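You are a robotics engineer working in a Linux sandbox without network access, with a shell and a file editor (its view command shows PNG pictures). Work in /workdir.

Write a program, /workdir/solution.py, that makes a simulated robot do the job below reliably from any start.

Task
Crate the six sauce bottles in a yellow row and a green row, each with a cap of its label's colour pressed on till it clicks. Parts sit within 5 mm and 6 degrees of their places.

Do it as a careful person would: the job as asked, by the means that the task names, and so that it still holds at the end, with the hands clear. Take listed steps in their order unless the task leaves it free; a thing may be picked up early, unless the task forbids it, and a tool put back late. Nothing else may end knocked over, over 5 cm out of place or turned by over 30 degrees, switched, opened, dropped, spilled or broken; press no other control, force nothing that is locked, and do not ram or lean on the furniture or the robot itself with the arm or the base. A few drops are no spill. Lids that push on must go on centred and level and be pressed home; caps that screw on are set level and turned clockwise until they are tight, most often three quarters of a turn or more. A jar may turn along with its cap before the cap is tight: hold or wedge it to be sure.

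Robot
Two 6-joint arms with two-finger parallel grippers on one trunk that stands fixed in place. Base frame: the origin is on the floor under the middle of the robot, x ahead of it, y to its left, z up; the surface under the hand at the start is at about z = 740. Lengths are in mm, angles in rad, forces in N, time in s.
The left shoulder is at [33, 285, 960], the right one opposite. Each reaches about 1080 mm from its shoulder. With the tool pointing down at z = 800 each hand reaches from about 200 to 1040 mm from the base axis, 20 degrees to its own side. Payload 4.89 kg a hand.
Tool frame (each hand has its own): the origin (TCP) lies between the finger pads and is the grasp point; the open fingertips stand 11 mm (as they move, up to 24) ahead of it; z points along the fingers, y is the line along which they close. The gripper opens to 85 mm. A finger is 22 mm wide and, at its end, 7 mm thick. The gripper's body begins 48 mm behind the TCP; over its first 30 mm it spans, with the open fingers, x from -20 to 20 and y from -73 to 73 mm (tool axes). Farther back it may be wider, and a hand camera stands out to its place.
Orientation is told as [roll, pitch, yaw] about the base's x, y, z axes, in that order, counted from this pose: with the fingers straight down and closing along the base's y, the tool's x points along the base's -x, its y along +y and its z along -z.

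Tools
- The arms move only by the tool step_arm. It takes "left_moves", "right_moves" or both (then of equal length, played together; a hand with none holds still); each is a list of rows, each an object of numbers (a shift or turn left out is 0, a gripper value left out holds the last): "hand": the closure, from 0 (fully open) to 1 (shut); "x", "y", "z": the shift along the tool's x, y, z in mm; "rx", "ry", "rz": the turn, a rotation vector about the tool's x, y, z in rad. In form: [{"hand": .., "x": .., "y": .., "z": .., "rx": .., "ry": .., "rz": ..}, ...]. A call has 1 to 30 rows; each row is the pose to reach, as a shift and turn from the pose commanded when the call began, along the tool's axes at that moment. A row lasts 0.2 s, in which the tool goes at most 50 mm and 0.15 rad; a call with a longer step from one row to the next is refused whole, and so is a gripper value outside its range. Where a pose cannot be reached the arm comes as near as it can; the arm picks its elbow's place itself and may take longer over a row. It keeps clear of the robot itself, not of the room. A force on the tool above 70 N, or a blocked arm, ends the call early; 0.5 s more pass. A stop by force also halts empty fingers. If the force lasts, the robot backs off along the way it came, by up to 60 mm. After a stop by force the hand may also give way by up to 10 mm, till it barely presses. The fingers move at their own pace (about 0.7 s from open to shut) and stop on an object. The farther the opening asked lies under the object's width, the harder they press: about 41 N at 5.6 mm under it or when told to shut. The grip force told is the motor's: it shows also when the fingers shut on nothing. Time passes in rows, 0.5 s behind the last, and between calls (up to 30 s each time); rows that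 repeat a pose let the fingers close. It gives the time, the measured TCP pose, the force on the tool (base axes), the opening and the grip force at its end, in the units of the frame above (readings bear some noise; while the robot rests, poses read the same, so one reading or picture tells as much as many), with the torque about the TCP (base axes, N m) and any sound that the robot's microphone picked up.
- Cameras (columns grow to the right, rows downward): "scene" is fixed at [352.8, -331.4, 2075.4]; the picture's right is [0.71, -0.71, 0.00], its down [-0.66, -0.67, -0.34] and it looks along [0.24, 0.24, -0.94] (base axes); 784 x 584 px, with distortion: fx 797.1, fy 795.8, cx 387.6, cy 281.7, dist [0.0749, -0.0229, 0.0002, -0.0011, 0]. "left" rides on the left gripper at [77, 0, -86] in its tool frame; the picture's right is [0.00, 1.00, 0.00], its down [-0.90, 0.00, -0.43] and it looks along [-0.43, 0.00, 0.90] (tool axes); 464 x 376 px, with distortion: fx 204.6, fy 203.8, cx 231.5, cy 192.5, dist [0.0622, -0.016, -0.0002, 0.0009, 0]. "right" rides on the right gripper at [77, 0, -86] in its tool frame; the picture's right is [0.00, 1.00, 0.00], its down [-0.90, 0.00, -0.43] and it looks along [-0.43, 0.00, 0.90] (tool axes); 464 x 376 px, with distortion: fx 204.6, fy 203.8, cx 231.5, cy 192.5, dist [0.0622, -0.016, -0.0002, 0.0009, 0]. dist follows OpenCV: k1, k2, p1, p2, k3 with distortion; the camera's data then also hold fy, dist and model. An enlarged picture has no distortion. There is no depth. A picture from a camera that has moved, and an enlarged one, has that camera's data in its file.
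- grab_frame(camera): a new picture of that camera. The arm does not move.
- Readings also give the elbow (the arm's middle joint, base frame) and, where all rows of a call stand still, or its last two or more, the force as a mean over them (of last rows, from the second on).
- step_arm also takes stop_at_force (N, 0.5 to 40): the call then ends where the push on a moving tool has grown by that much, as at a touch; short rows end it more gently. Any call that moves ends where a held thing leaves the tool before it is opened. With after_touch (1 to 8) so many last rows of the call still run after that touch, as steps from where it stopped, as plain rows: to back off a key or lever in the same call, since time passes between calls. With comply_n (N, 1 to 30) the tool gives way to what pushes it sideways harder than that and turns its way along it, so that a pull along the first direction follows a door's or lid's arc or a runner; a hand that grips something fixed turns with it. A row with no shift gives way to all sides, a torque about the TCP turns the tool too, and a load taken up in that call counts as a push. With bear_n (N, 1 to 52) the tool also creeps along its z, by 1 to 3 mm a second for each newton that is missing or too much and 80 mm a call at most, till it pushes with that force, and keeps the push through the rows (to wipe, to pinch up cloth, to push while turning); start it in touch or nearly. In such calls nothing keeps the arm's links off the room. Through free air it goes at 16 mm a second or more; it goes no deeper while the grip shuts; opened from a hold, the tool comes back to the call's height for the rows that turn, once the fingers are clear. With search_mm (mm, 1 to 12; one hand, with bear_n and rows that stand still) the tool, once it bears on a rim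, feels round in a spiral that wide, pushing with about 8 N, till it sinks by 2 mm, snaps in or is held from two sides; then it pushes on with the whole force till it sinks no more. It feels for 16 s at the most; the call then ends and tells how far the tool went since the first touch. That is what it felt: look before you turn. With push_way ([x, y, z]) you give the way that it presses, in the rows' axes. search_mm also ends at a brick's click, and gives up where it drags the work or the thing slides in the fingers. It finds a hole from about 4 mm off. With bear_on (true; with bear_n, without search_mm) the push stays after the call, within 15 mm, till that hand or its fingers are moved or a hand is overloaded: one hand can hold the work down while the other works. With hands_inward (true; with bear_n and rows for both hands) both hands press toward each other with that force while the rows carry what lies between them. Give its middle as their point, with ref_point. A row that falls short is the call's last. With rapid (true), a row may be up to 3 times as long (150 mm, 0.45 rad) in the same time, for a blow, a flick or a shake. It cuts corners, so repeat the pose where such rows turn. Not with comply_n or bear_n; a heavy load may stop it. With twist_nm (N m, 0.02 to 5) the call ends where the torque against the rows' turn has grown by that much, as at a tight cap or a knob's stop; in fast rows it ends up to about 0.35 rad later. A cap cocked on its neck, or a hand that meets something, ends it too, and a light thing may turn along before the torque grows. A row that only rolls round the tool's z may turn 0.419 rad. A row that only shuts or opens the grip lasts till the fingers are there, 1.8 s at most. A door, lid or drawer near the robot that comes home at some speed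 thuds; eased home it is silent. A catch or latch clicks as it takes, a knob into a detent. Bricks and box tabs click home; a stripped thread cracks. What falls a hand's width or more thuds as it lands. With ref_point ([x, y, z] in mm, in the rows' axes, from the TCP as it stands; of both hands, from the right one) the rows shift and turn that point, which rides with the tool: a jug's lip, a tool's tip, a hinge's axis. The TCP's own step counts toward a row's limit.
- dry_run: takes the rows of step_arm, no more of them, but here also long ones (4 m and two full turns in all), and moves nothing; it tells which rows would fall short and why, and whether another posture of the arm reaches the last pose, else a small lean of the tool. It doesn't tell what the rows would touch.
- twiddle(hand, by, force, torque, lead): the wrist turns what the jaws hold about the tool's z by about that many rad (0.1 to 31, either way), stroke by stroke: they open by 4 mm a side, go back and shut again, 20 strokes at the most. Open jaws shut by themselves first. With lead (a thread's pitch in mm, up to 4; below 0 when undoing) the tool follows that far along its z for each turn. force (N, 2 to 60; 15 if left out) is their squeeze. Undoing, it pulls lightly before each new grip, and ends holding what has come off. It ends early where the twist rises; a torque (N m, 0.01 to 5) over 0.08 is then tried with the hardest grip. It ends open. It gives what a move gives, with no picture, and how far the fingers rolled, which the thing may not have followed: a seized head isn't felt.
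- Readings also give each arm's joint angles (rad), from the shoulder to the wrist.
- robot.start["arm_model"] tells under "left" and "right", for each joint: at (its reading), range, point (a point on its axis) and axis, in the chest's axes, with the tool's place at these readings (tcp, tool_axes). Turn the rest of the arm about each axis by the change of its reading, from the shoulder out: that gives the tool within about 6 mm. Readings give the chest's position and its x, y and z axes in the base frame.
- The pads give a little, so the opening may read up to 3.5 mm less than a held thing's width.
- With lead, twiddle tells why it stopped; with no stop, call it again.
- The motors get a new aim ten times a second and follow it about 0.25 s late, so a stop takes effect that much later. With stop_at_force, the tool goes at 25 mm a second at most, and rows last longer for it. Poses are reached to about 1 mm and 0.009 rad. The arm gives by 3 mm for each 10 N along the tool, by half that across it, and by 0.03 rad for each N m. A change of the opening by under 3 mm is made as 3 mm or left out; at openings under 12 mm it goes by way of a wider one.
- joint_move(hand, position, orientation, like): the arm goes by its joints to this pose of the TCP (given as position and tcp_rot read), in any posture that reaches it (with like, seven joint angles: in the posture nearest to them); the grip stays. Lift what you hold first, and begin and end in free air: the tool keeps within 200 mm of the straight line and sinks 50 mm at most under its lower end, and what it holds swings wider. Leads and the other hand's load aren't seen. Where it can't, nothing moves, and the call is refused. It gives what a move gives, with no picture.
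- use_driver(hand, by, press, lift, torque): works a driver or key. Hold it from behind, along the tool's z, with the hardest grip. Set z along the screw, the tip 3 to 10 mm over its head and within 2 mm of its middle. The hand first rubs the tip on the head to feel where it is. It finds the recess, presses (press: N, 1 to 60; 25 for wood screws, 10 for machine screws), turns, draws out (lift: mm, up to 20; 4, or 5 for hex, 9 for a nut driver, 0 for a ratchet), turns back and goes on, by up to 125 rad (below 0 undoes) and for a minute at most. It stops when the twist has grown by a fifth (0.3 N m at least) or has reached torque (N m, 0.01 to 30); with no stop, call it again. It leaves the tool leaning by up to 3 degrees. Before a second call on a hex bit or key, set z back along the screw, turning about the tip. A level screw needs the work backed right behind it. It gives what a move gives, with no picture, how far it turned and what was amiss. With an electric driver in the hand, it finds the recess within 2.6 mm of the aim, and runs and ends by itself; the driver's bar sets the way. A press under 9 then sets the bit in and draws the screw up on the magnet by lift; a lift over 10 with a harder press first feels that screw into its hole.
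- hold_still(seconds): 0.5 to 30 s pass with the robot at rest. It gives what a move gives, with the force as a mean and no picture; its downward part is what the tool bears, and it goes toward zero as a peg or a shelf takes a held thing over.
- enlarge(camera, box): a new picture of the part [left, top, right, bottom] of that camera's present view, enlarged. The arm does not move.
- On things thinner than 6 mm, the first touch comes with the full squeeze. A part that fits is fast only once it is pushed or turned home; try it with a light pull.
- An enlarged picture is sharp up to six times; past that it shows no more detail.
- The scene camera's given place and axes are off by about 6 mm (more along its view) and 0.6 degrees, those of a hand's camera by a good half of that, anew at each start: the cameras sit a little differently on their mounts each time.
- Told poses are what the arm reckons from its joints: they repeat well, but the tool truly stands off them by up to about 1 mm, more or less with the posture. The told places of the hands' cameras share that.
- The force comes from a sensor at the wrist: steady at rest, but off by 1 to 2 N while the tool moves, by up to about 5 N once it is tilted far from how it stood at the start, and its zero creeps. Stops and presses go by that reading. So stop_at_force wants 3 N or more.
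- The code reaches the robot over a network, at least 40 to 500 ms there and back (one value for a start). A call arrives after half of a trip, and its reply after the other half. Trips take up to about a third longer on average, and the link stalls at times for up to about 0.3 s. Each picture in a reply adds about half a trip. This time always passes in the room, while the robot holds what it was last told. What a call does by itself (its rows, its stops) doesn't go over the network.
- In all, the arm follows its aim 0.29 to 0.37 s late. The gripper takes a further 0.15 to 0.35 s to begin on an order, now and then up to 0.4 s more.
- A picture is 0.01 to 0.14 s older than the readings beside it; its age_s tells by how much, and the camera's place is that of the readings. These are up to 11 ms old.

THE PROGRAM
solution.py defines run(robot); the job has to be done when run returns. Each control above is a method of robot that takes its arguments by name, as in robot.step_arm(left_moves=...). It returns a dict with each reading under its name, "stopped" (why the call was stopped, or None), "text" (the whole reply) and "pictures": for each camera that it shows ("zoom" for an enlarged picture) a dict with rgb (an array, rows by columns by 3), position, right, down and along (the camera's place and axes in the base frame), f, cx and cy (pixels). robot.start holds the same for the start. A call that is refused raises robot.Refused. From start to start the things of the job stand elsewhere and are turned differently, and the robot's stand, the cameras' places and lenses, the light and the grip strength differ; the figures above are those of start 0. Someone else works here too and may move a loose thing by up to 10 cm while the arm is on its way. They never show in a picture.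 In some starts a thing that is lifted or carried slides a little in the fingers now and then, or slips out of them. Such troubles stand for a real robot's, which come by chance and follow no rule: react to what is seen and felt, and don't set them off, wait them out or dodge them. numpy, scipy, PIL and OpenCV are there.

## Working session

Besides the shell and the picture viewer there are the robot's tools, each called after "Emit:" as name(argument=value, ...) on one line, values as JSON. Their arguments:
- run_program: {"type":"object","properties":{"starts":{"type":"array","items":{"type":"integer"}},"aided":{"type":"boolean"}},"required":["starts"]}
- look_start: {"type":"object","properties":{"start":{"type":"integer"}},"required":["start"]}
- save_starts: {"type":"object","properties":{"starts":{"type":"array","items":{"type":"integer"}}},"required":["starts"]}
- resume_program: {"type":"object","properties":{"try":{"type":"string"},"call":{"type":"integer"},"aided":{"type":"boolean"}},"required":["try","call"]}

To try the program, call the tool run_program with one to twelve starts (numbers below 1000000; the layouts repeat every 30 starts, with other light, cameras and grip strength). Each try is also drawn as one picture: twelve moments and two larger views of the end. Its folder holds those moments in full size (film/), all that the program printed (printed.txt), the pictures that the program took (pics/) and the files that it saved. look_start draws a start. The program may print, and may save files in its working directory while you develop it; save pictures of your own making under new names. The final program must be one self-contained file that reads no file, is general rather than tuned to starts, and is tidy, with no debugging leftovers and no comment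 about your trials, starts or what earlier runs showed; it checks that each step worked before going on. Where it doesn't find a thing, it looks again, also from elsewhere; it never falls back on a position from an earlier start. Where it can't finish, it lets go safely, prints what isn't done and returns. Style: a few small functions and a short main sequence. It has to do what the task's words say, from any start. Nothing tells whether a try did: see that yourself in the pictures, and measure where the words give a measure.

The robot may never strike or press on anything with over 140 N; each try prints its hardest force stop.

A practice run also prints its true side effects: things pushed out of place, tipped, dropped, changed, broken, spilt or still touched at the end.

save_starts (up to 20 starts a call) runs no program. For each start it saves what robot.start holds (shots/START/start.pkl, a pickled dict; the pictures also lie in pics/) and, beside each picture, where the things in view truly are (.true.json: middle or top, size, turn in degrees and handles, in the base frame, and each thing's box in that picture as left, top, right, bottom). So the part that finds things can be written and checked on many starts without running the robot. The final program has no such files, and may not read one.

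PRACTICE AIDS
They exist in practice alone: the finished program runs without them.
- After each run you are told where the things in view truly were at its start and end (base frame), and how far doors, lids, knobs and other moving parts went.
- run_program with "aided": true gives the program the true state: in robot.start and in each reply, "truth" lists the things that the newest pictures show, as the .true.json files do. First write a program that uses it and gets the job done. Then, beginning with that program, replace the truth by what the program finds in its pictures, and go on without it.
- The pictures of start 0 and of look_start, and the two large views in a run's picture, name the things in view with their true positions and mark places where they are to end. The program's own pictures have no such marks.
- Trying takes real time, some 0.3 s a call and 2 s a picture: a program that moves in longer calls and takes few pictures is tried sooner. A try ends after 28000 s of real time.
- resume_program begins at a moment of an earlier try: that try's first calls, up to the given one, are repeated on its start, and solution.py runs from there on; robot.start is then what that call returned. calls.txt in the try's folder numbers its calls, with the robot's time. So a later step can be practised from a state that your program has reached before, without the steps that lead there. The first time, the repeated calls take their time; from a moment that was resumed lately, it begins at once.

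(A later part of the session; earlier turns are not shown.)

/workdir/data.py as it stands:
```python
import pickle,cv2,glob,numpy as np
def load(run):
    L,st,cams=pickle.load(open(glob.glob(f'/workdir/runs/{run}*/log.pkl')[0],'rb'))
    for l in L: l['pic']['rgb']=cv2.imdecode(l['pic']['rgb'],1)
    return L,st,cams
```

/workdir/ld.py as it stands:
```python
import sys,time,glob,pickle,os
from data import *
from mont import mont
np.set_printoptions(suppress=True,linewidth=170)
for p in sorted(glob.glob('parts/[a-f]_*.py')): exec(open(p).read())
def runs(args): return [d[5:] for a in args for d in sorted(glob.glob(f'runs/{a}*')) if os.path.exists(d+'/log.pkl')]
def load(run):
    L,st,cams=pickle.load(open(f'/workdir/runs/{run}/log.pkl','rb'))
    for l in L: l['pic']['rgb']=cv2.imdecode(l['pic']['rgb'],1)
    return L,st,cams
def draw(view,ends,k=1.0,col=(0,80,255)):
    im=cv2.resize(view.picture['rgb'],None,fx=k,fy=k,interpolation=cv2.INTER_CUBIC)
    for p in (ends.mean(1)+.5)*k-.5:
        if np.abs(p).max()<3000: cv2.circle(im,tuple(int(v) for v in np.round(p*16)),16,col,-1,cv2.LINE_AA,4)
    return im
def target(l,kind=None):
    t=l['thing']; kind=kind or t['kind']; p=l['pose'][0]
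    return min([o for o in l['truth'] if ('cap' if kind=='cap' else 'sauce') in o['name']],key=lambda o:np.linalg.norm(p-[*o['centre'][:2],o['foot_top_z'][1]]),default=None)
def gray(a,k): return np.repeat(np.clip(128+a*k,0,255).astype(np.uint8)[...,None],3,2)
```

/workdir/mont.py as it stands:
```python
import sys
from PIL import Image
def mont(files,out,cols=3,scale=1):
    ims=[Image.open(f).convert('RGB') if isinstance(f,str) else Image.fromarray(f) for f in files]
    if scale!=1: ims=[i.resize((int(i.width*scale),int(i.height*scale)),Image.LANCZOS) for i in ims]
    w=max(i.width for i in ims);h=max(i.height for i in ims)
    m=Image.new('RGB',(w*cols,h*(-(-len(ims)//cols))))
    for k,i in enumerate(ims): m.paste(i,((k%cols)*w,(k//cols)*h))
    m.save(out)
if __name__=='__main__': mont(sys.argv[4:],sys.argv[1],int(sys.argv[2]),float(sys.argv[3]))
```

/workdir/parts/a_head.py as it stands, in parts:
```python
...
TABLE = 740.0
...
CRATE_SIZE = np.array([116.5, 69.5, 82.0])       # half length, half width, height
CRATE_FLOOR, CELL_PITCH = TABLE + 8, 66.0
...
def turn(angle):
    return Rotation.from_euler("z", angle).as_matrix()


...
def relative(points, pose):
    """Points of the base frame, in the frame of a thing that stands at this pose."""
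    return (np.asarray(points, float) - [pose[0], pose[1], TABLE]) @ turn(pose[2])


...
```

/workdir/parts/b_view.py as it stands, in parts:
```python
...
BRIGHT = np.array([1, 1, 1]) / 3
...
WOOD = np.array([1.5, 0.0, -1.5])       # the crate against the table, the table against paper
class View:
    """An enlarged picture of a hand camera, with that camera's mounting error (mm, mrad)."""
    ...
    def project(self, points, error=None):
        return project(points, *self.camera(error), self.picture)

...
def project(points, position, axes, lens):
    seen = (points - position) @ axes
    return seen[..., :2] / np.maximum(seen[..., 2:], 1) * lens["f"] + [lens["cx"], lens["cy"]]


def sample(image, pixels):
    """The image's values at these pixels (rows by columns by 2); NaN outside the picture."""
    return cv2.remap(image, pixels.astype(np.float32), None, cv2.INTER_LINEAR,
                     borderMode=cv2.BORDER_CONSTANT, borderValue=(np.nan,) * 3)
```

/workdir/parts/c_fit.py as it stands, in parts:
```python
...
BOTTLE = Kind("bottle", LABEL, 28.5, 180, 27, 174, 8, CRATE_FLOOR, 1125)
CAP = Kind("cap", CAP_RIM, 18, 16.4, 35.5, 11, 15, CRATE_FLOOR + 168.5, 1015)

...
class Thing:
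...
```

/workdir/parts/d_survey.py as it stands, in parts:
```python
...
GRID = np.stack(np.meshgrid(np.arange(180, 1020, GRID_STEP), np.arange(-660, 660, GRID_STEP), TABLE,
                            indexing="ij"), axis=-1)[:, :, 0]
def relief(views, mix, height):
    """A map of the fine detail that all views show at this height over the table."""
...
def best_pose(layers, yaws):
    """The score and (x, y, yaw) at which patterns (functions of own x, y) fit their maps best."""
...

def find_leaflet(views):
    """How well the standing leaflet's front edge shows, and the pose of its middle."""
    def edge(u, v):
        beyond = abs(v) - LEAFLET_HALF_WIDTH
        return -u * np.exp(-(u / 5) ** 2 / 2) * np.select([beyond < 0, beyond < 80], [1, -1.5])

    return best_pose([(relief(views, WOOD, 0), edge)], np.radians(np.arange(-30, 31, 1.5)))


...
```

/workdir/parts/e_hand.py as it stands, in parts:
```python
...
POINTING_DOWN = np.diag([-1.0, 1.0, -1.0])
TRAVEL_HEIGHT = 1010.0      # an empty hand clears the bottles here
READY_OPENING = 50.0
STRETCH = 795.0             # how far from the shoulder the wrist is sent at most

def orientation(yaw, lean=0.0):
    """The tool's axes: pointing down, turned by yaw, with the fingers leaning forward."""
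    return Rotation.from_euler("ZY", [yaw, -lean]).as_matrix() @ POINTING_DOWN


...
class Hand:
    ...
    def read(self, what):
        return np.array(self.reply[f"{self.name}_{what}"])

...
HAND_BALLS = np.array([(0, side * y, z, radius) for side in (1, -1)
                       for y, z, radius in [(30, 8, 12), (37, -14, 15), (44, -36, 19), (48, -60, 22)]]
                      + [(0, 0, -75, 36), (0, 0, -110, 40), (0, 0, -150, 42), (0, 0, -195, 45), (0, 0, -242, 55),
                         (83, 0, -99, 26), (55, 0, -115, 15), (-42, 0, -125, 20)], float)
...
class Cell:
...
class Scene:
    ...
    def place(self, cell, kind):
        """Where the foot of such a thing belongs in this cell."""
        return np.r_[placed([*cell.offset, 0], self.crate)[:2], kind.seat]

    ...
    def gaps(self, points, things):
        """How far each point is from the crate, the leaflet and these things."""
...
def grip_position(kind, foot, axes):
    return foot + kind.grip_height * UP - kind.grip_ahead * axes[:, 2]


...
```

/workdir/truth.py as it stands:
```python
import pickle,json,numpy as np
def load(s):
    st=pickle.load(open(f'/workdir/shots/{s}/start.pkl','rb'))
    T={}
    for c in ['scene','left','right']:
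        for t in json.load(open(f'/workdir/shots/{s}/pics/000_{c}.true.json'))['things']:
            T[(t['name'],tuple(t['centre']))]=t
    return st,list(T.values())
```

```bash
def choose_plan(hands, scene, cell, kind):
    """Which loose thing goes to this cell, with which hand and how."""
    crated = [Thing(BOTTLE, c.colour, scene.place(c, BOTTLE)[:2]) for c in scene.cells if c.holds and c is not cell]
    plans = []
    for thing in [t for t in scene.loose if t.kind is kind and t.colour == cell.colour]:
        others = crated + [t for t in scene.loose if t is not thing]
        waiting = [Thing(BOTTLE, cell.colour, scene.place(cell, BOTTLE)[:2])] if cell.holds else []
        for hand in [h for h in hands if h.side * thing.xy[1] > -220]:
            for lean in np.radians([0, 8, 16, 24, 32]):
                pick = best_yaw(hand, kind, np.r_[thing.xy, TABLE], lean, scene, others + waiting)
                place = best_yaw(hand, kind, scene.place(cell, kind), lean, scene, others)
                merit = pick[0] + place[0] - 15 * lean + hand.side * thing.xy[1] / 100
                if np.isfinite(merit):
                    plans.append(Plan(merit, hand, thing, lean, pick[1], place[1]))
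    if not plans:
        raise Setback("none is in sight and within reach")
    return max(plans, key=lambda plan: plan.merit)
E
cat > parts/f_job.py <<'E'


# ---------------------------------------------------------------- looking over the table

SURVEY_HEIGHT = 1175.0
SURVEY_STOPS = [(510, 100, 0.0), (690, 100, 0.17), (690, -100, 0.17), (510, -100, 0.0)]     # x, y, lean
SURVEY_TILES = [(0, 0, 270, 220), (194, 0, 464, 220)]
SURVEY_SHIFTS = [(0, 0), (-70, 45), (-35, -45), (-120, 0)]


def survey(hands, attempt):
    """Views of the whole table from both hands side by side; each attempt looks from elsewhere."""
    views, (dx, dy) = [], SURVEY_SHIFTS[attempt % len(SURVEY_SHIFTS)]
    for x, y, lean in SURVEY_STOPS:
        paths = [hand.path([x + dx, y + dy + 210 * hand.side, SURVEY_HEIGHT], 0.0, lean) for hand in hands]
        count = max(map(len, paths))
        left, right = (path + path[-1:] * (count - len(path)) for path in paths)
        reply = hands[0].robot.step_arm(left_moves=left, right_moves=right)
        for hand in hands:
            hand.reply = reply
            views += [hand.view(tile) for tile in SURVEY_TILES]
    return views


def crate_view(hand, scene):
    return hand.view_of(np.r_[scene.crate[:2], TABLE], 125, 60, 82)


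def measure_crate(hands, scene):
    """Looks at the crate from several sides with each camera, which also calibrates it."""
    poses = []
    for hand, other in zip(hands, hands[::-1]):
        other.park()
        views = []
        for twist, ahead in [(-1.2, -15), (0, -35), (0, 45), (1.2, -15)]:
            yaw = hand.bearing(scene.crate) + twist
            hand.go(placed([ahead, 0, TRAVEL_HEIGHT - TABLE], [*scene.crate[:2], yaw]), yaw)
            views.append(crate_view(hand, scene))
        score, values = calibrate(views, scene.crate)
        if score < 0.65:
            raise Setback("the crate is not where it seemed to be")
        hand.error[:] = values[3:]
        poses.append(values[:3])
    if distance(*poses) > 5:
        raise Setback("the crate has moved")
    scene.crate = np.mean(poses, axis=0)


def find_supplies(views, scene):
    """Notes the loose bottles and caps in these views; tells whether all that are needed show."""
    scene.loose, feet = [], GRID[::2, ::2].reshape(-1, 3)
    for kind in (BOTTLE, CAP):
        count = sum(kind not in cell.holds for cell in scene.cells)
        scene.loose += find_loose(views, kind, count, feet[scene.gaps(feet, scene.loose) > kind.radius - 6])
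    return Counter((thing.kind, thing.colour) for thing in scene.loose) == scene.missing()


def take_stock(hands, scene, first_attempt, views=()):
    """Finds the loose things anew, and looks again from elsewhere while any is missing."""
    views = list(views)
    for attempt in range(first_attempt, first_attempt + 3):
        if views and find_supplies(views, scene):
            return
        park(hands)
        views += survey(hands, attempt)
    find_supplies(views, scene)


def explore(hands, scene):
    """Finds the crate, the leaflet and the loose things, and gives each cell its colour."""
    for attempt in range(4):
        views = survey(hands, attempt)
        scene.crate = find_crate(views)[1]
        try:
            measure_crate(hands, scene)
            break
        except Setback as setback:
            print(f"Looking again: {setback}.")
            park(hands)
    else:
        raise Setback("the crate was not found")
    score, leaflet = find_leaflet(views)
    scene.leaflet = leaflet if score > 0.1 else None
    back = 1 if turn(scene.crate[2])[0, 1] > 0 else -1
    for colour, side in (("green", back), ("yellow", -back)):
        cells = [Cell(colour, (CELL_PITCH * u, CELL_PITCH * side / 2)) for u in (-1, 0, 1)]
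        scene.cells += sorted(cells, key=lambda cell: -scene.place(cell, BOTTLE)[0])
    take_stock(hands, scene, attempt + 1, views)


def park(hands):
    for hand in sorted(hands, key=lambda hand: hand.pose()[0][2]):
        hand.park()


# ---------------------------------------------------------------- the steps

def sight(hand, kind, colour, foot, reach):
    """Where the foot of this thing is, seen close up near where it should be."""
    view = hand.view_of(foot, kind.radius + reach + 5, 0, kind.height)
    score, foot = locate(view, kind.outline, foot, reach)
    green = evidence([view], kind, foot[None], mix=GREEN)[0]
    if score < 0.45 or green * (1 if colour == "green" else -1) < -0.45:
        raise Setback("it is not where it should be")
    return foot


def pick(plan):
    """Takes the thing from the table. Returns its foot's place in the tool's frame."""
    hand, thing, kind = plan.hand, plan.thing, plan.thing.kind
    axes = orientation(plan.pick_yaw, plan.lean)
    foot = np.r_[thing.xy, TABLE]
    hand.go(np.r_[grip_position(kind, foot, axes)[:2], TRAVEL_HEIGHT], plan.pick_yaw, plan.lean)
    hand.grip(READY_OPENING)
    first = sight(hand, kind, thing.colour, foot, 12)
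    hand.shift(grip_position(kind, first, axes) + 45 * UP - hand.pose()[0])
    foot = sight(hand, kind, thing.colour, first, 8)
    if distance(first, foot) > 3:
        raise Setback("it has moved")
    if hand.shift(grip_position(kind, foot, axes) - hand.pose()[0], pace=15, stop_at_force=8):
        raise Setback("the fingers met something")
    hand.grip(0)
    thing.xy = foot[:2]
    position, axes = hand.pose()
    return (foot - position) @ axes * [1, 0, 1]


def check_grip(hand, kind):
    if abs(hand.read("opening") - kind.grip_width) > 4:
        raise Setback("it is not in the fingers")


def carry(plan, held, place):
    """Lifts the held thing clear of all others and brings it over this place."""
    hand, kind = plan.hand, plan.thing.kind
    check_grip(hand, kind)
    hand.shift(30 * UP)
    check_grip(hand, kind)
    hand.rise_to(kind.carry)
    check_grip(hand, kind)
    over = place - orientation(plan.place_yaw, plan.lean) @ held
    hand.go(np.r_[over[:2], kind.carry], plan.place_yaw, plan.lean)
    check_grip(hand, kind)


def check_crate(hand, scene):
    score, pose = fit_crate([crate_view(hand, scene)], scene.crate)
    if score < 0.25 or distance(pose, scene.crate) > 3:
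        raise Setback("the crate has moved")


def let_go(hand):
    hand.grip(READY_OPENING)
    hand.shift(50 * UP)


def lower_bottle(hand, held, place):
    """Lowers the held bottle into a cell till it stands; tells whether it got to the floor."""
    hand.shift(place + 82 * UP - hand.point(held))
    check_grip(hand, BOTTLE)
    foot = hand.point(held)
    score, seen = locate_held_bottle(hand.view_of(foot, 32, 0, 190), foot)
    slip = seen - foot if score > 0.3 else np.zeros(3)
    hand.shift((place - foot - slip) * [1, 1, 0])
    touched = hand.shift(-95 * UP, stop_at_force=7)
    return bool(touched) and hand.point(held)[2] + slip[2] < place[2] + 15


def find_mouth(hand, place):
    """Where the foot of the bottle in a cell is, from its mouth and the top of its label."""
    score, foot = locate(hand.view_of(place, 28, 140, 182), joined(MOUTH, LABEL_TOP), place, 4)
    if score < 0.4:
        raise Setback("no open bottle shows in the cell")
    return foot


def crate_bottle(plan, held, scene, cell):
    hand, place = plan.hand, scene.place(cell, BOTTLE)
    check_crate(hand, scene)
    for offset in [(0, 0, 0), (0, 0, 0), (2, 2, 0), (-2, -2, 0), (2, -2, 0), (-2, 2, 0)]:
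        if lower_bottle(hand, held, place + turn(scene.crate[2]) @ offset):
            let_go(hand)
            find_mouth(hand, place)
            return
        hand.shift(20 * UP)
    raise Setback("it does not go into the cell")


def lower_cap(hand, held, bottle):
    """Sets the held cap on the bottle's neck; tells whether it went over the mouth."""
    seat = (CAP.seat - CRATE_FLOOR) * UP
    hand.shift(bottle + seat + 65 * UP - hand.point(held))
    check_grip(hand, CAP)
    hand.shift(find_mouth(hand, bottle) + seat + 22 * UP - hand.point(held))
    touched = hand.shift(-30 * UP, pace=4, stop_at_force=5)
    return bool(touched) and hand.point(held)[2] < CAP.seat + 7


def press_cap(hand, cap, lean):
    """Presses on the middle of a cap with the shut fingertips; tells whether it clicked home."""
    tip = np.array([11.0 if lean else 0.0, 0, 24])
    down = [float(part) for part in -UP @ hand.pose()[1]]
    hand.grip(0)
    hand.shift(cap + (CAP.height + 8) * UP - hand.point(tip))
    hand.shift(-16 * UP, pace=2, stop_at_force=5)
    before, clicked = hand.point(tip)[2], False
    for force in (30, 50):
        hand.step([row([0, 0, 0])] * 7, bear_n=force, push_way=down)
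        clicked |= "snap" in str(hand.reply.get("heard"))
    hand.shift(cap + (CAP.height + 8) * UP - hand.point(tip))
    hand.shift(-16 * UP, pace=2, stop_at_force=5)
    sunk = before - hand.point(tip)[2]
    hand.shift(55 * UP)
    return clicked or sunk > 0.7


def cap_bottle(plan, held, scene, cell):
    hand = plan.hand
    for _ in range(3):
        if lower_cap(hand, held, scene.place(cell, BOTTLE)):
            break
        hand.shift(20 * UP)
    else:
        raise Setback("it does not go over the mouth")
    cap = np.r_[hand.point(held)[:2], CAP.seat]
    let_go(hand)
    cap = sight(hand, CAP, cell.colour, cap, 5)
    if not any(press_cap(hand, cap, plan.lean) for _ in range(2)):
        print("no click")
    sight(hand, CAP, cell.colour, cap - 1.2 * UP, 5)


def put_back(plan, held):
    """Frees the hand: what it still holds is set down where it was taken."""
    hand, kind = plan.hand, plan.thing.kind
    if held is not None and hand.read("finger_force") > 5 and hand.read("opening") > 10:
        foot = np.r_[plan.thing.xy, TABLE]
        if distance(hand.point(held), foot) > 10:
            hand.rise_to(kind.carry)
            over = foot - orientation(plan.pick_yaw, plan.lean) @ held
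            hand.go(np.r_[over[:2], kind.carry], plan.pick_yaw, plan.lean)
        hand.shift(foot + 25 * UP - hand.point(held))
        hand.shift(-35 * UP, pace=5, stop_at_force=5)
    hand.grip(READY_OPENING)
    hand.rise_to(TRAVEL_HEIGHT)


def fill(hands, scene, cell, kind):
    """Brings a bottle or a cap of the right colour to this cell."""
    plan, held = choose_plan(hands, scene, cell, kind), None
    for hand in hands:
        if hand is not plan.hand:
            hand.park()
    try:
        held = pick(plan)
        carry(plan, held, scene.place(cell, kind))
        (crate_bottle if kind is BOTTLE else cap_bottle)(plan, held, scene, cell)
    except Setback:
        put_back(plan, held)
        raise
    scene.loose.remove(plan.thing)
    cell.holds.append(kind)
    plan.hand.rise_to(TRAVEL_HEIGHT)


def fill_with_retries(hands, scene, cell, kind):
    for attempt in range(1, 4):
        try:
            return fill(hands, scene, cell, kind)
        except Setback as setback:
            print(f"Setback with a {cell.colour} {kind.name}: {setback}.")
            take_stock(hands, scene, attempt)


def run(robot):
    hands, scene = [Hand(robot, "left"), Hand(robot, "right")], Scene()
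    explore(hands, scene)
    for colour in ("green", "yellow"):
        for kind in (BOTTLE, CAP):
            for cell in scene.cells:
                if cell.colour == colour and (kind is BOTTLE or cell.holds):
                    fill_with_retries(hands, scene, cell, kind)
    park(hands)
    for (kind, colour), count in scene.missing().items():
        print(f"Not done: {count} {colour} {kind.name}(s).")
E
cat > parts/z_dev.py <<'E'


# ======== development logging
import inspect, pickle, traceback
LOG = []
def _caller():
    return [f.function for f in inspect.stack(0)[2:8] if f.function not in ('shift', 'go', 'grip', 'view_of', 'rise_to', '<listcomp>', '<genexpr>', 'wrap')]
_step, _view, _run = Hand.step, Hand.view, run
def step(s, rows, **kw):
    r = _step(s, rows, **kw)
    print('   ', _caller()[0], s.name[0], s.reply['time_s'], s.read('position'), s.read('tcp_rot'), 'F', s.read('ft_force'), 'o', s.read('opening'), s.read('finger_force'), kw.get('bear_n', ''), (r or '')[:50], s.reply.get('heard', ''))
    return r
SEEN = []
def view(s, box):
    r = s.robot.enlarge(camera=s.name, box=[int(e) for e in box]); p = r['pictures']['zoom']; T = r.get('truth', [])
    LOG.append(dict(hand=s.name, pic=dict(p, rgb=cv2.imencode('.png', p['rgb'])[1]), pose=s.pose(), opening=s.read('opening'), tag=_caller()[:2], truth=T, error=s.error.copy(), time=r['time_s']))
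    return View(p, s.error)
Hand.step, Hand.view = step, view
def _wrap(name, show):
    f = globals()[name]
    def wrap(*a, **k):
        r = f(*a, **k); print('  ', name, show(r, *a)); return r
    globals()[name] = wrap
def _true(foot, name):
    T = [t for t in LOG[-1]['truth'] if name in t['name']]
    if not T: return ''
    t = min(T, key=lambda t: np.linalg.norm(foot - [*t['centre'][:2], t['foot_top_z'][0]]))
    return 'true %s %s tilt %s err %s' % (t['centre'], t['foot_top_z'], t['tilt'], (foot[:2] - t['centre'][:2]).round(1))
_wrap('locate', lambda r, v, o, *a: '#%d %.2f %s %s' % (len(LOG) - 1, r[0], r[1].round(1), _true(r[1], 'cap' if o is CAP_RIM else 'sauce')))
_wrap('locate_held_bottle', lambda r, v, f: '#%d %.2f slip %s %s' % (len(LOG) - 1, r[0], (r[1] - f).round(1), _true(r[1], 'sauce')))
for _n in ('fit_crate', 'calibrate', 'find_crate', 'find_leaflet'):
    _wrap(_n, lambda r, *a: '%.2f %s %s' % (r[0], r[1].round(2), [(t['centre'], t['yaw']) for t in LOG[-1]['truth'] if 'crate' in t['name']]))
_wrap('find_supplies', lambda r, v, s: (r, [(t.colour[0] + t.kind.name[0], *t.xy.round().tolist()) for t in s.loose]))
_wrap('choose_plan', lambda p, h, s, c, k: 'PLAN %s %s %s -> %s %s merit %.0f lean %.2f yaws %.2f %.2f' % (c.colour, k.name, p.thing.xy, s.place(c, k).round(1), p.hand.name, p.merit, p.lean, p.pick_yaw, p.place_yaw))
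def run(robot):
    np.set_printoptions(suppress=True, linewidth=200)
    try: _run(robot)
    except Exception: print(traceback.format_exc())
    finally:
        print('.\n' + ' ' * 3000)
        pickle.dump((LOG, {k: v for k, v in robot.start.items() if k != 'pictures'}, {}), open('log.pkl', 'wb'))
E
cat > build.sh <<'E'
cd /workdir; if [ "$1" = final ]; then cat parts/[a-f]_*.py > solution.py; else cat parts/[a-f]_*.py parts/z_dev.py > solution.py; fi; python -c "import solution"; wc -l solution.py
E
sed -i 's/\[a-e\]_/[a-f]_/' ld.py; sh build.sh
cat > ev_survey.py <<'E'
exec(open('ld.py').read())
cal=pickle.load(open('cal.pkl','rb'))
for run in runs(sys.argv[1:]):
    L,st,c=load(run); S=[l for l in L if l['tag'] in('survey',) or l['tag'][0]=='survey'][:16]
    err={l['hand']:cal[run,l['hand']][3:] if (run,l['hand']) in cal else l['error'] for l in L}
    V=[View(l['pic'],err[l['hand']]) for l in S]
    T={(t['name'],tuple(t['centre'])):t for l in S for t in l['truth']}.values(); t0=time.time(); out=run+' '
    sc=Scene(cells=[Cell(c,(0,0)) for c in ['green','yellow']*3])
    s,p=find_crate([View(l['pic'],np.zeros(6)) for l in S]); sc.crate=p; cr=[t for t in T if 'crate' in t['name']][0]; out+='| cr %.2f %s %d'%(s,(p[:2]-cr['centre'][:2]).round(),(np.degrees(p[2])-cr['yaw']+90)%180-90)
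    s,p=find_leaflet(V); sc.leaflet=p; lf=[t for l in L for t in l['truth'] if 'leaf' in t['name']][0]; a=np.radians(lf['yaw']+90)
    out+='| lf %.2f %s %d'%(s,(p[:2]-lf['centre'][:2]+96.5*np.array([np.cos(a),np.sin(a)])).round(),np.degrees(p[2]-a))
    out+=' %s '%find_supplies(V,sc)
    for kind,nm in((CAP,'cap'),(BOTTLE,'sauce')):
        F=[t for t in sc.loose if t.kind is kind]; feet=np.array([[*t.xy,740] for t in F]); e=max(min(distance(t.xy,o['centre']) for o in T if nm in o['name'] and t.colour in o['name']) for t in F)
        G=GRID[::2,::2].reshape(-1,3); rest=find_loose(V,kind,1,G[sc.gaps(G,sc.loose)>kind.radius-6])
        out+='| %s n%d e%.1f %.2f/%.2f col %.2f '%(kind.name,len(F),e,evidence(V,kind,feet).min(),evidence(V,kind,np.r_[rest[0].xy,740][None])[0] if rest else 0,abs(evidence(V,kind,feet,mix=GREEN)).min())
    print(out,'%.1fs'%(time.time()-t0))
E
python ev_survey.py 007 008
```

```text
884 solution.py
007_start0 | cr 0.58 [-2. -3.] -1| lf 0.28 [ 2. -2.] 0 True | cap n6 e5.1 0.68/0.00 col 0.33 | bottle n6 e2.2 0.76/0.00 col 0.52  2.7s
008_start1 | cr 0.95 [0. 4.] 0| lf 0.28 [ 1. -5.] 0 True | cap n6 e2.2 0.84/0.00 col 0.79 | bottle n6 e3.2 0.62/0.00 col 0.56  2.5s
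008_start2 | cr 0.75 [-1.  3.] 1| lf 0.27 [ 3. -1.] 0 True | cap n6 e3.2 0.77/0.00 col 0.74 | bottle n6 e1.4 0.71/0.00 col 0.58  2.5s
008_start3 | cr 0.56 [-1. -2.] 2| lf 0.26 [ 0. -2.] 0 True | cap n6 e3.2 0.84/0.00 col 0.76 | bottle n6 e3.2 0.70/0.00 col 0.70  2.4s
008_start33 | cr 0.83 [-1. -2.] -1| lf 0.19 [-62. -17.] -3 False | cap n5 e2.2 0.89/0.00 col 0.74 | bottle n4 e2.0 0.69/0.00 col 0.50  2.4s
008_start4 | cr 0.67 [-5.  1.] -1| lf 0.33 [2. 2.] 0 True | cap n6 e4.1 0.85/0.00 col 0.45 | bottle n6 e2.2 0.71/0.00 col 0.61  2.7s
008_start5 | cr 0.75 [ 3. -1.] 1| lf 0.30 [ 1. -2.] -1 True | cap n6 e2.2 0.83/0.00 col 0.61 | bottle n6 e2.0 0.74/0.00 col 0.69  2.5s
```

```bash
cd /workdir && cat > t.py <<'E'
exec(open('ld.py').read())
cal=pickle.load(open('cal.pkl','rb')); ims=[]
for run in ['008_start33','008_start3','008_start1']:
    L,st,c=load(run); S=[l for l in L if l['tag']=='survey'][:16]; V=[View(l['pic'],cal[run,l['hand']][3:]) for l in S]
    M=np.nanmean([sample(v.log,v.project(GRID)) for v in V],0)
    for m in(np.nan_to_num(np.exp(M)-15).clip(0,255).astype(np.uint8),gray(relief(V,WOOD,0),127),gray(relief(V,BRIGHT,0),127)): ims.append(m[140:][::-1,::-1].copy())
mont(ims,'v/a.png',3,1.15)
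E
python t.py 2>/dev/null
```

```text
(no output)
```

View /workdir/v/a.png

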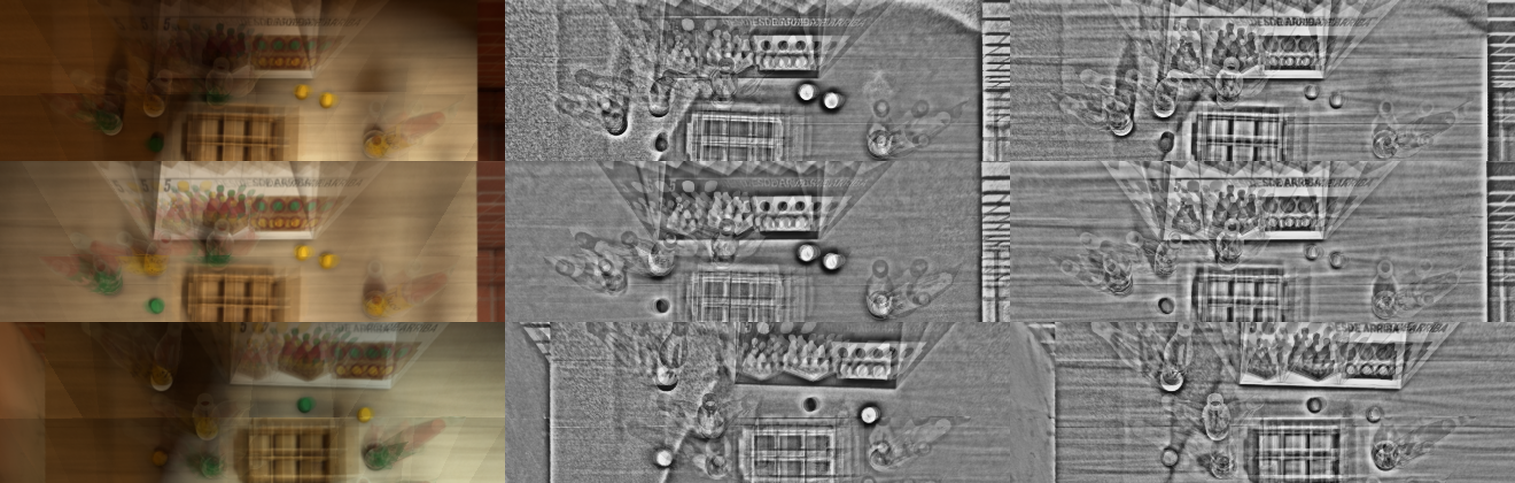

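```bash
cd /workdir && python - <<'E'
s=open('parts/d_survey.py').read()
s=s.replace('def find_leaflet(views):','def find_leaflet(views, crate):').replace('''    return best_pose([(relief(views, WOOD, 0), edge)], np''','''    off_crate = (abs(relative(GRID, crate)) > CRATE_SIZE + 30).any(axis=-1)
    return best_pose([(relief(views, WOOD - BRIGHT, 0) * off_crate, edge)], np''')
open('parts/d_survey.py','w').write(s)
E
sed -i 's/find_leaflet(views)$/find_leaflet(views, scene.crate)/' parts/f_job.py; sed -i 's/find_leaflet(V)/find_leaflet(V,sc.crate)/' ev_survey.py; python ev_survey.py 007 008
cat > ev_plan.py <<'E'
exec(open('ld.py').read())
import truth,types
for s in range(30):
    st,T=truth.load(s); robot=types.SimpleNamespace(start=st); hands=[Hand(robot,'left'),Hand(robot,'right')]; sc=Scene()
    for t in T:
        if 'crate' in t['name']: sc.crate=np.r_[t['centre'][:2],np.radians(t['yaw'])]
        elif 'leaf' in t['name']: a=np.radians(t['yaw']+90); sc.leaflet=np.r_[t['centre'][:2]-96.5*np.array([np.cos(a),np.sin(a)]),a]
        else: sc.loose.append(Thing(CAP if 'cap' in t['name'] else BOTTLE,t['name'].split()[0],np.array(t['centre'][:2])))
    back = 1 if turn(sc.crate[2])[0, 1] > 0 else -1
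    for colour, side in (("green", back), ("yellow", -back)):
        cells = [Cell(colour, (CELL_PITCH * u, CELL_PITCH * side / 2)) for u in (-1, 0, 1)]
        sc.cells += sorted(cells, key=lambda cell: -sc.place(cell, BOTTLE)[0])
    out=[];n=len(sc.loose);t0=time.time()
    for colour in('green','yellow'):
        for kind in(BOTTLE,CAP):
            for cell in sc.cells:
                if cell.colour!=colour: continue
                try: p=choose_plan(hands,sc,cell,kind)
                except Setback: out.append('XX' if any(t.kind is kind and t.colour==colour for t in sc.loose) else '--'); cell.holds.append(kind); continue
                sc.loose.remove(p.thing); oth=sc.loose+[Thing(BOTTLE,'',sc.place(c,BOTTLE)[:2]) for c in sc.cells if c.holds]
                A=orientation(p.pick_yaw,p.lean); P=grip_position(kind,np.r_[p.thing.xy,TABLE],A)
                room=(sc.gaps(P+HAND_BALLS[:,:3]@A.T,oth)-HAND_BALLS[:,3]).min(); cell.holds.append(kind)
                out.append('%s%d/%d'%(p.hand.name[0],min(room,99),round(np.degrees(p.lean))))
    print(s,n,' '.join(out))
E
python ev_plan.py
```

```text
007_start0 | cr 0.58 [-2. -3.] -1| lf 0.41 [4. 1.] 0 True | cap n6 e5.1 0.68/0.00 col 0.33 | bottle n6 e2.2 0.76/0.00 col 0.52  2.6s
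008_start1 | cr 0.95 [0. 4.] 0| lf 0.44 [4. 1.] 0 True | cap n6 e2.2 0.84/0.00 col 0.79 | bottle n6 e3.2 0.62/0.00 col 0.56  2.4s
008_start2 | cr 0.75 [-1.  3.] 1| lf 0.40 [ 3. -1.] 0 True | cap n6 e3.2 0.77/0.00 col 0.74 | bottle n6 e1.4 0.71/0.00 col 0.58  2.4s
008_start3 | cr 0.56 [-1. -2.] 2| lf 0.34 [ 0. -2.] 0 True | cap n6 e3.2 0.84/0.00 col 0.76 | bottle n6 e3.2 0.70/0.00 col 0.70  2.3s
008_start33 | cr 0.83 [-1. -2.] -1| lf 0.30 [  4. -11.] 0 True | cap n6 e2.2 0.89/0.00 col 0.74 | bottle n6 e2.0 0.68/0.00 col 0.50  2.3s
008_start4 | cr 0.67 [-5.  1.] -1| lf 0.45 [ 2. -1.] 0 True | cap n6 e4.1 0.85/0.00 col 0.45 | bottle n6 e2.2 0.71/0.00 col 0.61  2.4s
008_start5 | cr 0.75 [ 3. -1.] 1| lf 0.39 [4. 1.] -1 True | cap n6 e2.2 0.83/0.00 col 0.61 | bottle n6 e2.0 0.74/0.00 col 0.69  2.4s
0 12 r99/16 r56/8 l57/8 r30/8 r27/0 l26/0 r99/8 l99/8 l84/0 r58/0 r99/0 r89/0
1 12 r69/0 r33/0 r54/0 r19/0 r62/0 r27/8 r99/0 l75/0 l99/8 r29/0 l99/0 l19/8
2 12 l99/0 r32/0 l99/0 r99/0 r49/0 r25/0 l99/0 l99/8 r99/0 l97/0 l24/0 l21/8
3 12 l52/0 l56/0 r99/0 r73/0 l20/0 l37/0 l86/0 r99/8 l99/8 r26/0 r25/0 r19/0
4 12 l99/0 r99/0 l99/0 r56/0 l45/0 l41/0 l83/0 l99/8 r99/0 r76/0 l27/0 l21/8
5 12 l99/16 l70/8 l99/0 r63/0 l94/0 l38/0 r99/0 l55/8 l99/8 l99/0 r77/0 l99/0
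6 12 l62/0 l99/0 r99/0 l78/0 r21/0 l41/0 r99/8 l78/0 l99/0 l99/0 r48/0 l48/0
7 12 l99/8 r39/0 l99/0 l50/0 r99/0 l28/0 r85/0 l34/8 l99/8 l99/0 l99/0 l57/0
8 12 r96/0 l99/0 r99/0 r53/0 r45/0 r72/0 r99/0 l48/8 l86/8 l36/0 l99/0 r45/0
9 12 r41/0 l69/0 r50/8 l25/0 r58/0 r19/24 r99/0 l99/8 l47/8 l19/0 r25/0 l25/0
10 12 l99/0 r99/0 r99/0 r33/0 r20/0 l17/0 l99/0 r99/0 l29/8 r69/0 r99/0 l64/0
11 12 l89/16 r54/8 r98/0 l61/8 l43/0 l24/0 l53/8 l99/8 r34/0 l99/0 l45/0 r55/0
12 12 r69/0 l87/0 r89/8 l20/0 r94/0 r29/8 l69/0 l99/8 r99/0 l89/0 r20/0 l27/0
13 12 l99/8 r73/0 r99/0 l99/0 r64/0 r20/0 l99/0 l33/8 r99/0 l45/0 l45/0 l27/0
14 12 r35/0 l48/0 l61/0 l35/0 l28/0 r24/0 l99/0 l99/8 r81/0 r99/0 l21/0 l28/0
15 12 l65/0 r46/0 r99/0 l27/0 l19/0 l10/0 l99/0 l99/0 r99/8 r99/0 l99/0 l55/0
16 12 l58/0 r79/0 r99/0 r24/0 r44/0 r16/0 r99/0 l99/8 l77/8 l89/0 r20/8 l26/8
17 12 r99/0 l99/0 l99/0 l91/0 l41/0 l29/0 l99/0 r71/0 l40/8 l39/0 r98/0 l72/0
18 12 r99/0 l99/0 r88/0 r39/0 r25/0 l43/0 l99/0 l99/8 r99/0 l99/0 l99/0 r99/0
19 12 l74/8 r68/0 r29/8 l25/0 r24/8 l23/8 r99/0 l99/8 l91/8 l51/0 r87/0 l99/0
20 12 r58/0 l71/0 r56/16 r22/0 r26/0 l18/0 r99/0 l99/8 l43/8 r22/0 r98/0 XX
21 12 l72/0 r63/0 r99/0 l37/0 r17/0 l20/8 l65/0 r99/8 l99/0 l27/0 r24/0 r20/0
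22 12 l75/0 r99/0 r57/8 l79/0 r64/0 l50/0 l54/0 l99/8 r53/0 l59/0 l76/0 r20/0
23 12 l59/0 r99/0 r84/0 r49/0 r91/0 l19/8 l56/0 l99/0 r63/8 l99/0 l96/0 r21/0
24 12 r99/0 r86/0 r34/0 l33/0 l20/0 l11/0 r99/0 l99/0 l99/0 l99/0 r23/0 r24/16
25 12 l31/8 r90/0 r60/0 l50/0 r37/0 r36/0 l95/0 r99/0 l99/8 r22/0 r81/0 l99/0
26 12 r77/0 l60/0 r44/0 r33/0 r36/0 r99/0 l80/0 l99/0 r95/8 l73/0 l25/0 l22/8
27 12 l56/0 r93/0 r99/0 r99/0 l26/0 r20/0 r99/0 l91/0 l99/0 l99/0 r47/0 l85/0
28 12 l46/0 r71/0 r99/0 l44/0 r53/0 l29/0 r99/0 l99/8 l68/8 l32/0 l68/0 r24/0
29 12 r93/0 l99/0 r50/0 r45/0 l21/0 r21/8 r99/0 l99/0 r37/8 l99/0 l58/0 r87/0
```

```bash
cd /workdir && python - <<'E'
import truth
st,T=truth.load(20)
for t in T: print(t['name'],t['centre'],t['yaw'])
E
```

```text
bottle crate [717.0, 23.0, 781.0] -86.0
yellow label sauce bottle [520.0, 311.0, 830.0] -114.0
yellow label sauce bottle [656.0, -352.0, 830.0] 60.0
yellow label sauce bottle [759.0, 206.0, 830.0] 94.0
green label sauce bottle [650.0, -217.0, 830.0] -39.0
green label sauce bottle [655.0, 316.0, 830.0] 41.0
green label sauce bottle [748.0, -228.0, 830.0] -105.0
yellow bottle cap [503.0, -46.0, 748.0] -152.0
yellow bottle cap [568.0, -91.0, 748.0] -83.0
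yellow bottle cap [837.0, 43.0, 748.0] 52.0
green bottle cap [847.0, -121.0, 748.0] 137.0
green bottle cap [657.0, 201.0, 748.0] 72.0
green bottle cap [833.0, -197.0, 748.0] -66.0
```

View /workdir/shots/20/pics/000_scene.png

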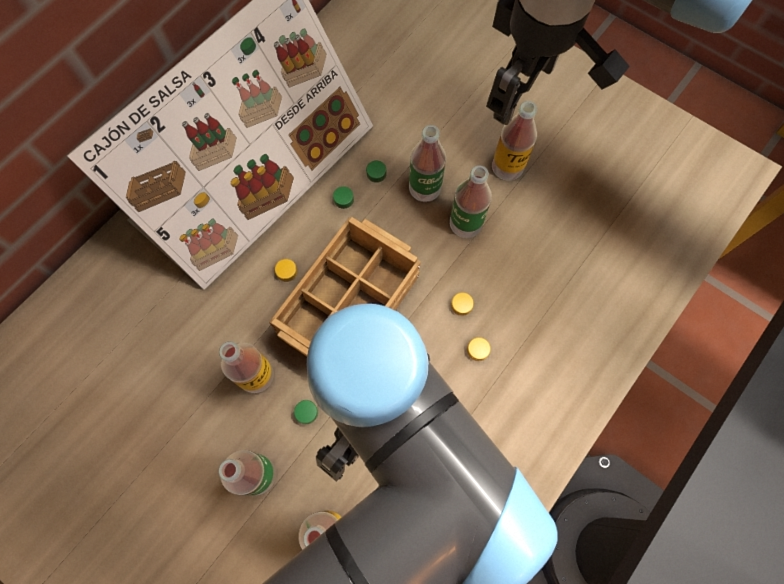

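```bash
cd /workdir && python - <<'E'
import truth,numpy as np
st,T=truth.load(20); m=st['arm_model']['left']
J=m['joints'] if isinstance(m,dict) and 'joints' in m else m
P=[np.array(j['point']) for j in J]; A=[np.array(j['axis']) for j in J]
for j in J: print(j)
for i in range(len(P)-1):
    d=P[i+1]-P[i]; print(i,np.linalg.norm(d-A[i]*(d@A[i])).round(1))
import collections
R=[]
for s in range(30):
    st,T=truth.load(s); cr=[t for t in T if 'crate' in t['name']][0]; lf=[t for t in T if 'leaf' in t['name']]
    R.append((cr['centre'][0],cr['centre'][1],cr['yaw'],lf[0]['centre'][0]-96.5 if lf else -1,max(t['centre'][0] for t in T if 'cap' in t['name'])))
print(np.array(R).astype(int).T)
E
```

```text
Traceback (most recent call last):
  File "<stdin>", line 4, in <module>
TypeError: string indices must be integers, not 'str'
```

```bash
cd /workdir && python - <<'E'
import truth,numpy as np
np.set_printoptions(linewidth=200)
st,T=truth.load(20); m=st['arm_model']['left']; print(m)
R=[]
for s in range(30):
    st,T=truth.load(s); cr=[t for t in T if 'crate' in t['name']][0]; lf=[t for t in T if 'leaf' in t['name']]
    R.append((cr['centre'][0],cr['centre'][1],cr['yaw'],lf[0]['centre'][0]-96.5 if lf else -1,max(t['centre'][0] for t in T if 'cap' in t['name'])))
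print(np.array(R).astype(int).T)
E
```

```text
{'at': [0.24155, 0.08657, 0.0, 1.65422, 1.74097, 1.57027, 0.24208], 'range': [[-2.96706, 2.96706], [-1.65806, 1.95477], [0.0, 0.0], [0.03491, 2.86234], [-1.15192, 4.76475], [-2.96706, 2.96706], [-3.05433, 3.05433]], 'point': [[60.0, 420.0, 0.0], [27.0, 286.0, 0.0], [27.0, 286.0, 0.0], [94.0, 404.4, 423.4], [469.1, 312.0, 357.1], [438.8, 188.7, 357.1], [535.9, 164.7, 257.1]], 'axis': [[0.0, 0.0, -1.0], [0.2392, 0.971, 0.0], [0.0, 0.0, 0.0], [0.2392, 0.971, 0.0], [-0.2392, -0.971, 0.0], [0.971, -0.2392, 0.0002], [-0.0001, 0.0005, 1.0]], 'slides': [False, False, False, False, False, False, False], 'tcp': [535.9, 164.6, 115.1], 'tool_axes': [[-1.0, -0.0005, -0.0001], [-0.0005, 1.0, -0.0005], [0.0001, -0.0005, -1.0]]}
[[ 752  657  601  637  611  732  692  669  643  669  646  752  679  695  615  605  634  675  663  636  717  648  594  691  630  697  630  653  613  629]
 [ -21  -94  120   44   44   -2   56   24  -19   19   66    9   -2   35   62   93    6   -4  -54   31   23   64   24   -8  -50   21  -50   56  -25  -81]
 [ -14  -90  -79  -92   97  107  -23  118  -87  -87 -170   12   90    2   99  155  102  -87 -174  -89  -86  -98    5  -92  -90    9  -90  156  121  -91]
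 [  -1   -1   -1  812  810   -1  866  805  794   -1   -1   -1   -1   -1   -1  782   -1   -1   -1  864   -1  827  778   -1   -1  858  818  811  774   -1]
 [ 833  798  733  775  744  690  745  699  587  776  584  865  801  758  757  683  771  700  763  720  847  779  748  628  653  807  598  759  697  663]]
```

```bash
cd /workdir && sed -i 's/^STRETCH = 795.0 /STRETCH = 805.0 /; s/^TRAVEL_HEIGHT = 1010.0 /TRAVEL_HEIGHT = 1000.0 /; s/np.radians(\[0, 8, 16, 24, 32\])/np.radians([0, 4, 8, 12, 16, 24, 32])/' parts/e_hand.py && sed -i 's/168.5, 1015)/168.5, 1000)/' parts/c_fit.py && python ev_plan.py | sed -n '10p;16p;21p;25p' && sh build.sh
```

```text
9 12 l69/0 r41/0 r56/4 l25/0 r58/0 r19/24 r99/0 l99/8 l47/8 l19/0 r25/0 l25/0
15 12 l65/0 r46/0 r99/0 l27/0 l19/0 l15/4 l99/0 l99/0 r99/8 r99/0 l99/0 l55/0
20 12 r58/0 l71/0 r57/12 r22/0 r26/0 l24/4 r99/0 l99/8 l43/8 r22/0 r98/0 l5/0
24 12 r99/0 r86/0 r34/0 l33/0 l20/0 l15/4 r99/0 l99/0 l99/0 l99/0 r23/0 r21/12
885 solution.py
```

Emit:
run_program(starts=[20,33], aided=true)

```text
start 20: the program ran to its end; ended at 3 s after 2 calls; force stops 0; side effects: none; picture: runs/009_start20/film.png
truly, at the start (base frame, mm): bottle crate middle [717.0, 23.0, 781.0], turned -86.0 degrees; yellow label sauce bottle middle [520.0, 311.0, 830.0], turned -114.0 degrees; yellow label sauce bottle middle [656.0, -352.0, 830.0], turned 60.0 degrees; yellow label sauce bottle middle [759.0, 206.0, 830.0], turned 94.0 degrees; green label sauce bottle middle [650.0, -217.0, 830.0], turned -39.0 degrees; green label sauce bottle middle [655.0, 316.0, 830.0], turned 41.0 degrees; green label sauce bottle middle [748.0, -228.0, 830.0], turned -105.0 degrees; yellow bottle cap middle [503.0, -46.0, 748.0], turned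 -152.0 degrees; yellow bottle cap middle [568.0, -91.0, 748.0], turned -83.0 degrees; yellow bottle cap middle [837.0, 43.0, 748.0], turned 52.0 degrees; green bottle cap middle [847.0, -121.0, 748.0], turned 137.0 degrees; green bottle cap middle [657.0, 201.0, 748.0], turned 72.0 degrees; green bottle cap middle [833.0, -197.0, 748.0], turned -66.0 degrees
truly, at the end (base frame, mm): bottle crate middle [717.0, 23.0, 781.0], turned -86.0 degrees; yellow label sauce bottle middle [520.0, 311.0, 830.0], turned -114.0 degrees; yellow label sauce bottle middle [656.0, -352.0, 830.0], turned 60.0 degrees; yellow label sauce bottle middle [759.0, 206.0, 830.0], turned 94.0 degrees; green label sauce bottle middle [650.0, -217.0, 830.0], turned -39.0 degrees; green label sauce bottle middle [655.0, 316.0, 830.0], turned 41.0 degrees; green label sauce bottle middle [748.0, -228.0, 830.0], turned -105.0 degrees; yellow bottle cap middle [503.0, -46.0, 748.0], turned -152.0 degrees; yellow bottle cap middle [568.0, -91.0, 748.0], turned -83.0 degrees; yellow bottle cap middle [837.0, 43.0, 748.0], turned 52.0 degrees; green bottle cap middle [847.0, -121.0, 748.0], turned 137.0 degrees; green bottle cap middle [657.0, 201.0, 748.0], turned 72.0 degrees; green bottle cap middle [833.0, -197.0, 748.0], turned -66.0 degrees

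start 33: the program ran to its end; ended at 2 s after 2 calls; force stops 0; side effects: none; picture: runs/009_start33/film.png
truly, at the start (base frame, mm): bottle crate middle [637.0, 44.0, 781.0], turned -92.0 degrees; yellow label sauce bottle middle [395.0, 238.0, 830.0], turned -1.0 degrees; yellow label sauce bottle middle [632.0, -320.0, 830.0], turned 21.0 degrees; yellow label sauce bottle middle [740.0, 257.0, 830.0], turned 72.0 degrees; green label sauce bottle middle [353.0, -1.0, 830.0], turned 87.0 degrees; green label sauce bottle middle [692.0, 368.0, 830.0], turned 116.0 degrees; green label sauce bottle middle [761.0, 91.0, 830.0], turned -169.0 degrees; yellow bottle cap middle [554.0, -148.0, 748.0], turned 163.0 degrees; yellow bottle cap middle [753.0, -194.0, 748.0], turned -29.0 degrees; yellow bottle cap middle [775.0, -129.0, 748.0], turned -7.0 degrees; green bottle cap middle [639.0, 250.0, 748.0], turned 99.0 degrees; green bottle cap middle [473.0, 96.0, 748.0], turned -75.0 degrees; green bottle cap middle [492.0, -253.0, 748.0], turned 10.0 degrees
truly, at the end (base frame, mm): bottle crate middle [637.0, 44.0, 781.0], turned -92.0 degrees; yellow label sauce bottle middle [395.0, 238.0, 830.0], turned -1.0 degrees; yellow label sauce bottle middle [632.0, -320.0, 830.0], turned 21.0 degrees; yellow label sauce bottle middle [740.0, 257.0, 830.0], turned 72.0 degrees; green label sauce bottle middle [353.0, -1.0, 830.0], turned 87.0 degrees; green label sauce bottle middle [692.0, 368.0, 830.0], turned 116.0 degrees; green label sauce bottle middle [761.0, 91.0, 830.0], turned -169.0 degrees; yellow bottle cap middle [554.0, -148.0, 748.0], turned 163.0 degrees; yellow bottle cap middle [753.0, -194.0, 748.0], turned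 -29.0 degrees; yellow bottle cap middle [775.0, -129.0, 748.0], turned -7.0 degrees; green bottle cap middle [639.0, 250.0, 748.0], turned 99.0 degrees; green bottle cap middle [473.0, 96.0, 748.0], turned -75.0 degrees; green bottle cap middle [492.0, -253.0, 748.0], turned 10.0 degrees
```

```bash
cd /workdir && head -30 runs/009_start20/printed.txt | cut -c1-200
```

```text
Traceback (most recent call last):
  File "solution.py", line 881, in run
    try: _run(robot)
         ~~~~^^^^^^^
  File "solution.py", line 836, in run
    explore(hands, scene)
    ~~~~~~~^^^^^^^^^^^^^^
  File "solution.py", line 631, in explore
    views = survey(hands, attempt)
  File "solution.py", line 580, in survey
    views += [hand.view(tile) for tile in SURVEY_TILES]
              ~~~~~~~~~^^^^^^
  File "solution.py", line 860, in view
    LOG.append(dict(hand=s.name, pic=dict(p, rgb=cv2.imencode('.png', p['rgb'])[1]), pose=s.pose(), opening=s.read('opening'), tag=_caller()[:2], truth=T, error=s.error.copy(), time=r['time_s']))
                                                                                                                                                                                      ~^^^^^^^^^^
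KeyError: 'time_s'

.
                                                                                                                                                                                                        
```

```bash
cd /workdir && sed -i "s/time=r\['time_s'\]/time=s.reply['time_s']/" parts/z_dev.py && sh build.sh && rm -rf runs/009*
```

```text
885 solution.py
```

Emit:
run_program(starts=[20], aided=true)

```text
start 20: the program ran to its end; ended at 509 s after 316 calls; force stops 0; side effects: none; picture: runs/010_start20/film.png
truly, at the start (base frame, mm): bottle crate middle [717.0, 23.0, 781.0], turned -86.0 degrees; yellow label sauce bottle middle [520.0, 311.0, 830.0], turned -114.0 degrees; yellow label sauce bottle middle [656.0, -352.0, 830.0], turned 60.0 degrees; yellow label sauce bottle middle [759.0, 206.0, 830.0], turned 94.0 degrees; green label sauce bottle middle [650.0, -217.0, 830.0], turned -39.0 degrees; green label sauce bottle middle [655.0, 316.0, 830.0], turned 41.0 degrees; green label sauce bottle middle [748.0, -228.0, 830.0], turned -105.0 degrees; yellow bottle cap middle [503.0, -46.0, 748.0], turned -152.0 degrees; yellow bottle cap middle [568.0, -91.0, 748.0], turned -83.0 degrees; yellow bottle cap middle [837.0, 43.0, 748.0], turned 52.0 degrees; green bottle cap middle [847.0, -121.0, 748.0], turned 137.0 degrees; green bottle cap middle [657.0, 201.0, 748.0], turned 72.0 degrees; green bottle cap middle [833.0, -197.0, 748.0], turned -66.0 degrees
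truly, at the end (base frame, mm): bottle crate middle [717.0, 23.0, 781.0], turned -86.0 degrees; yellow label sauce bottle middle [684.0, 22.0, 838.0], turned -148.0 degrees; yellow label sauce bottle middle [688.0, -45.0, 838.0], turned 84.0 degrees; yellow label sauce bottle middle [680.0, 87.0, 838.0], turned 67.0 degrees; green label sauce bottle middle [744.0, 91.0, 838.0], turned 8.0 degrees; green label sauce bottle middle [751.0, 26.0, 838.0], turned 6.0 degrees; green label sauce bottle middle [755.0, -40.0, 838.0], turned -92.0 degrees; yellow bottle cap middle [684.0, 22.0, 923.0], turned -142.0 degrees; yellow bottle cap middle [688.0, -45.0, 923.0], turned -69.0 degrees; yellow bottle cap middle [680.0, 87.0, 923.0], turned 155.0 degrees; green bottle cap middle [751.0, 26.0, 923.0], turned -165.0 degrees; green bottle cap middle [744.0, 91.0, 923.0], turned 82.0 degrees; green bottle cap middle [755.0, -40.0, 923.0], turned -23.0 degrees
```

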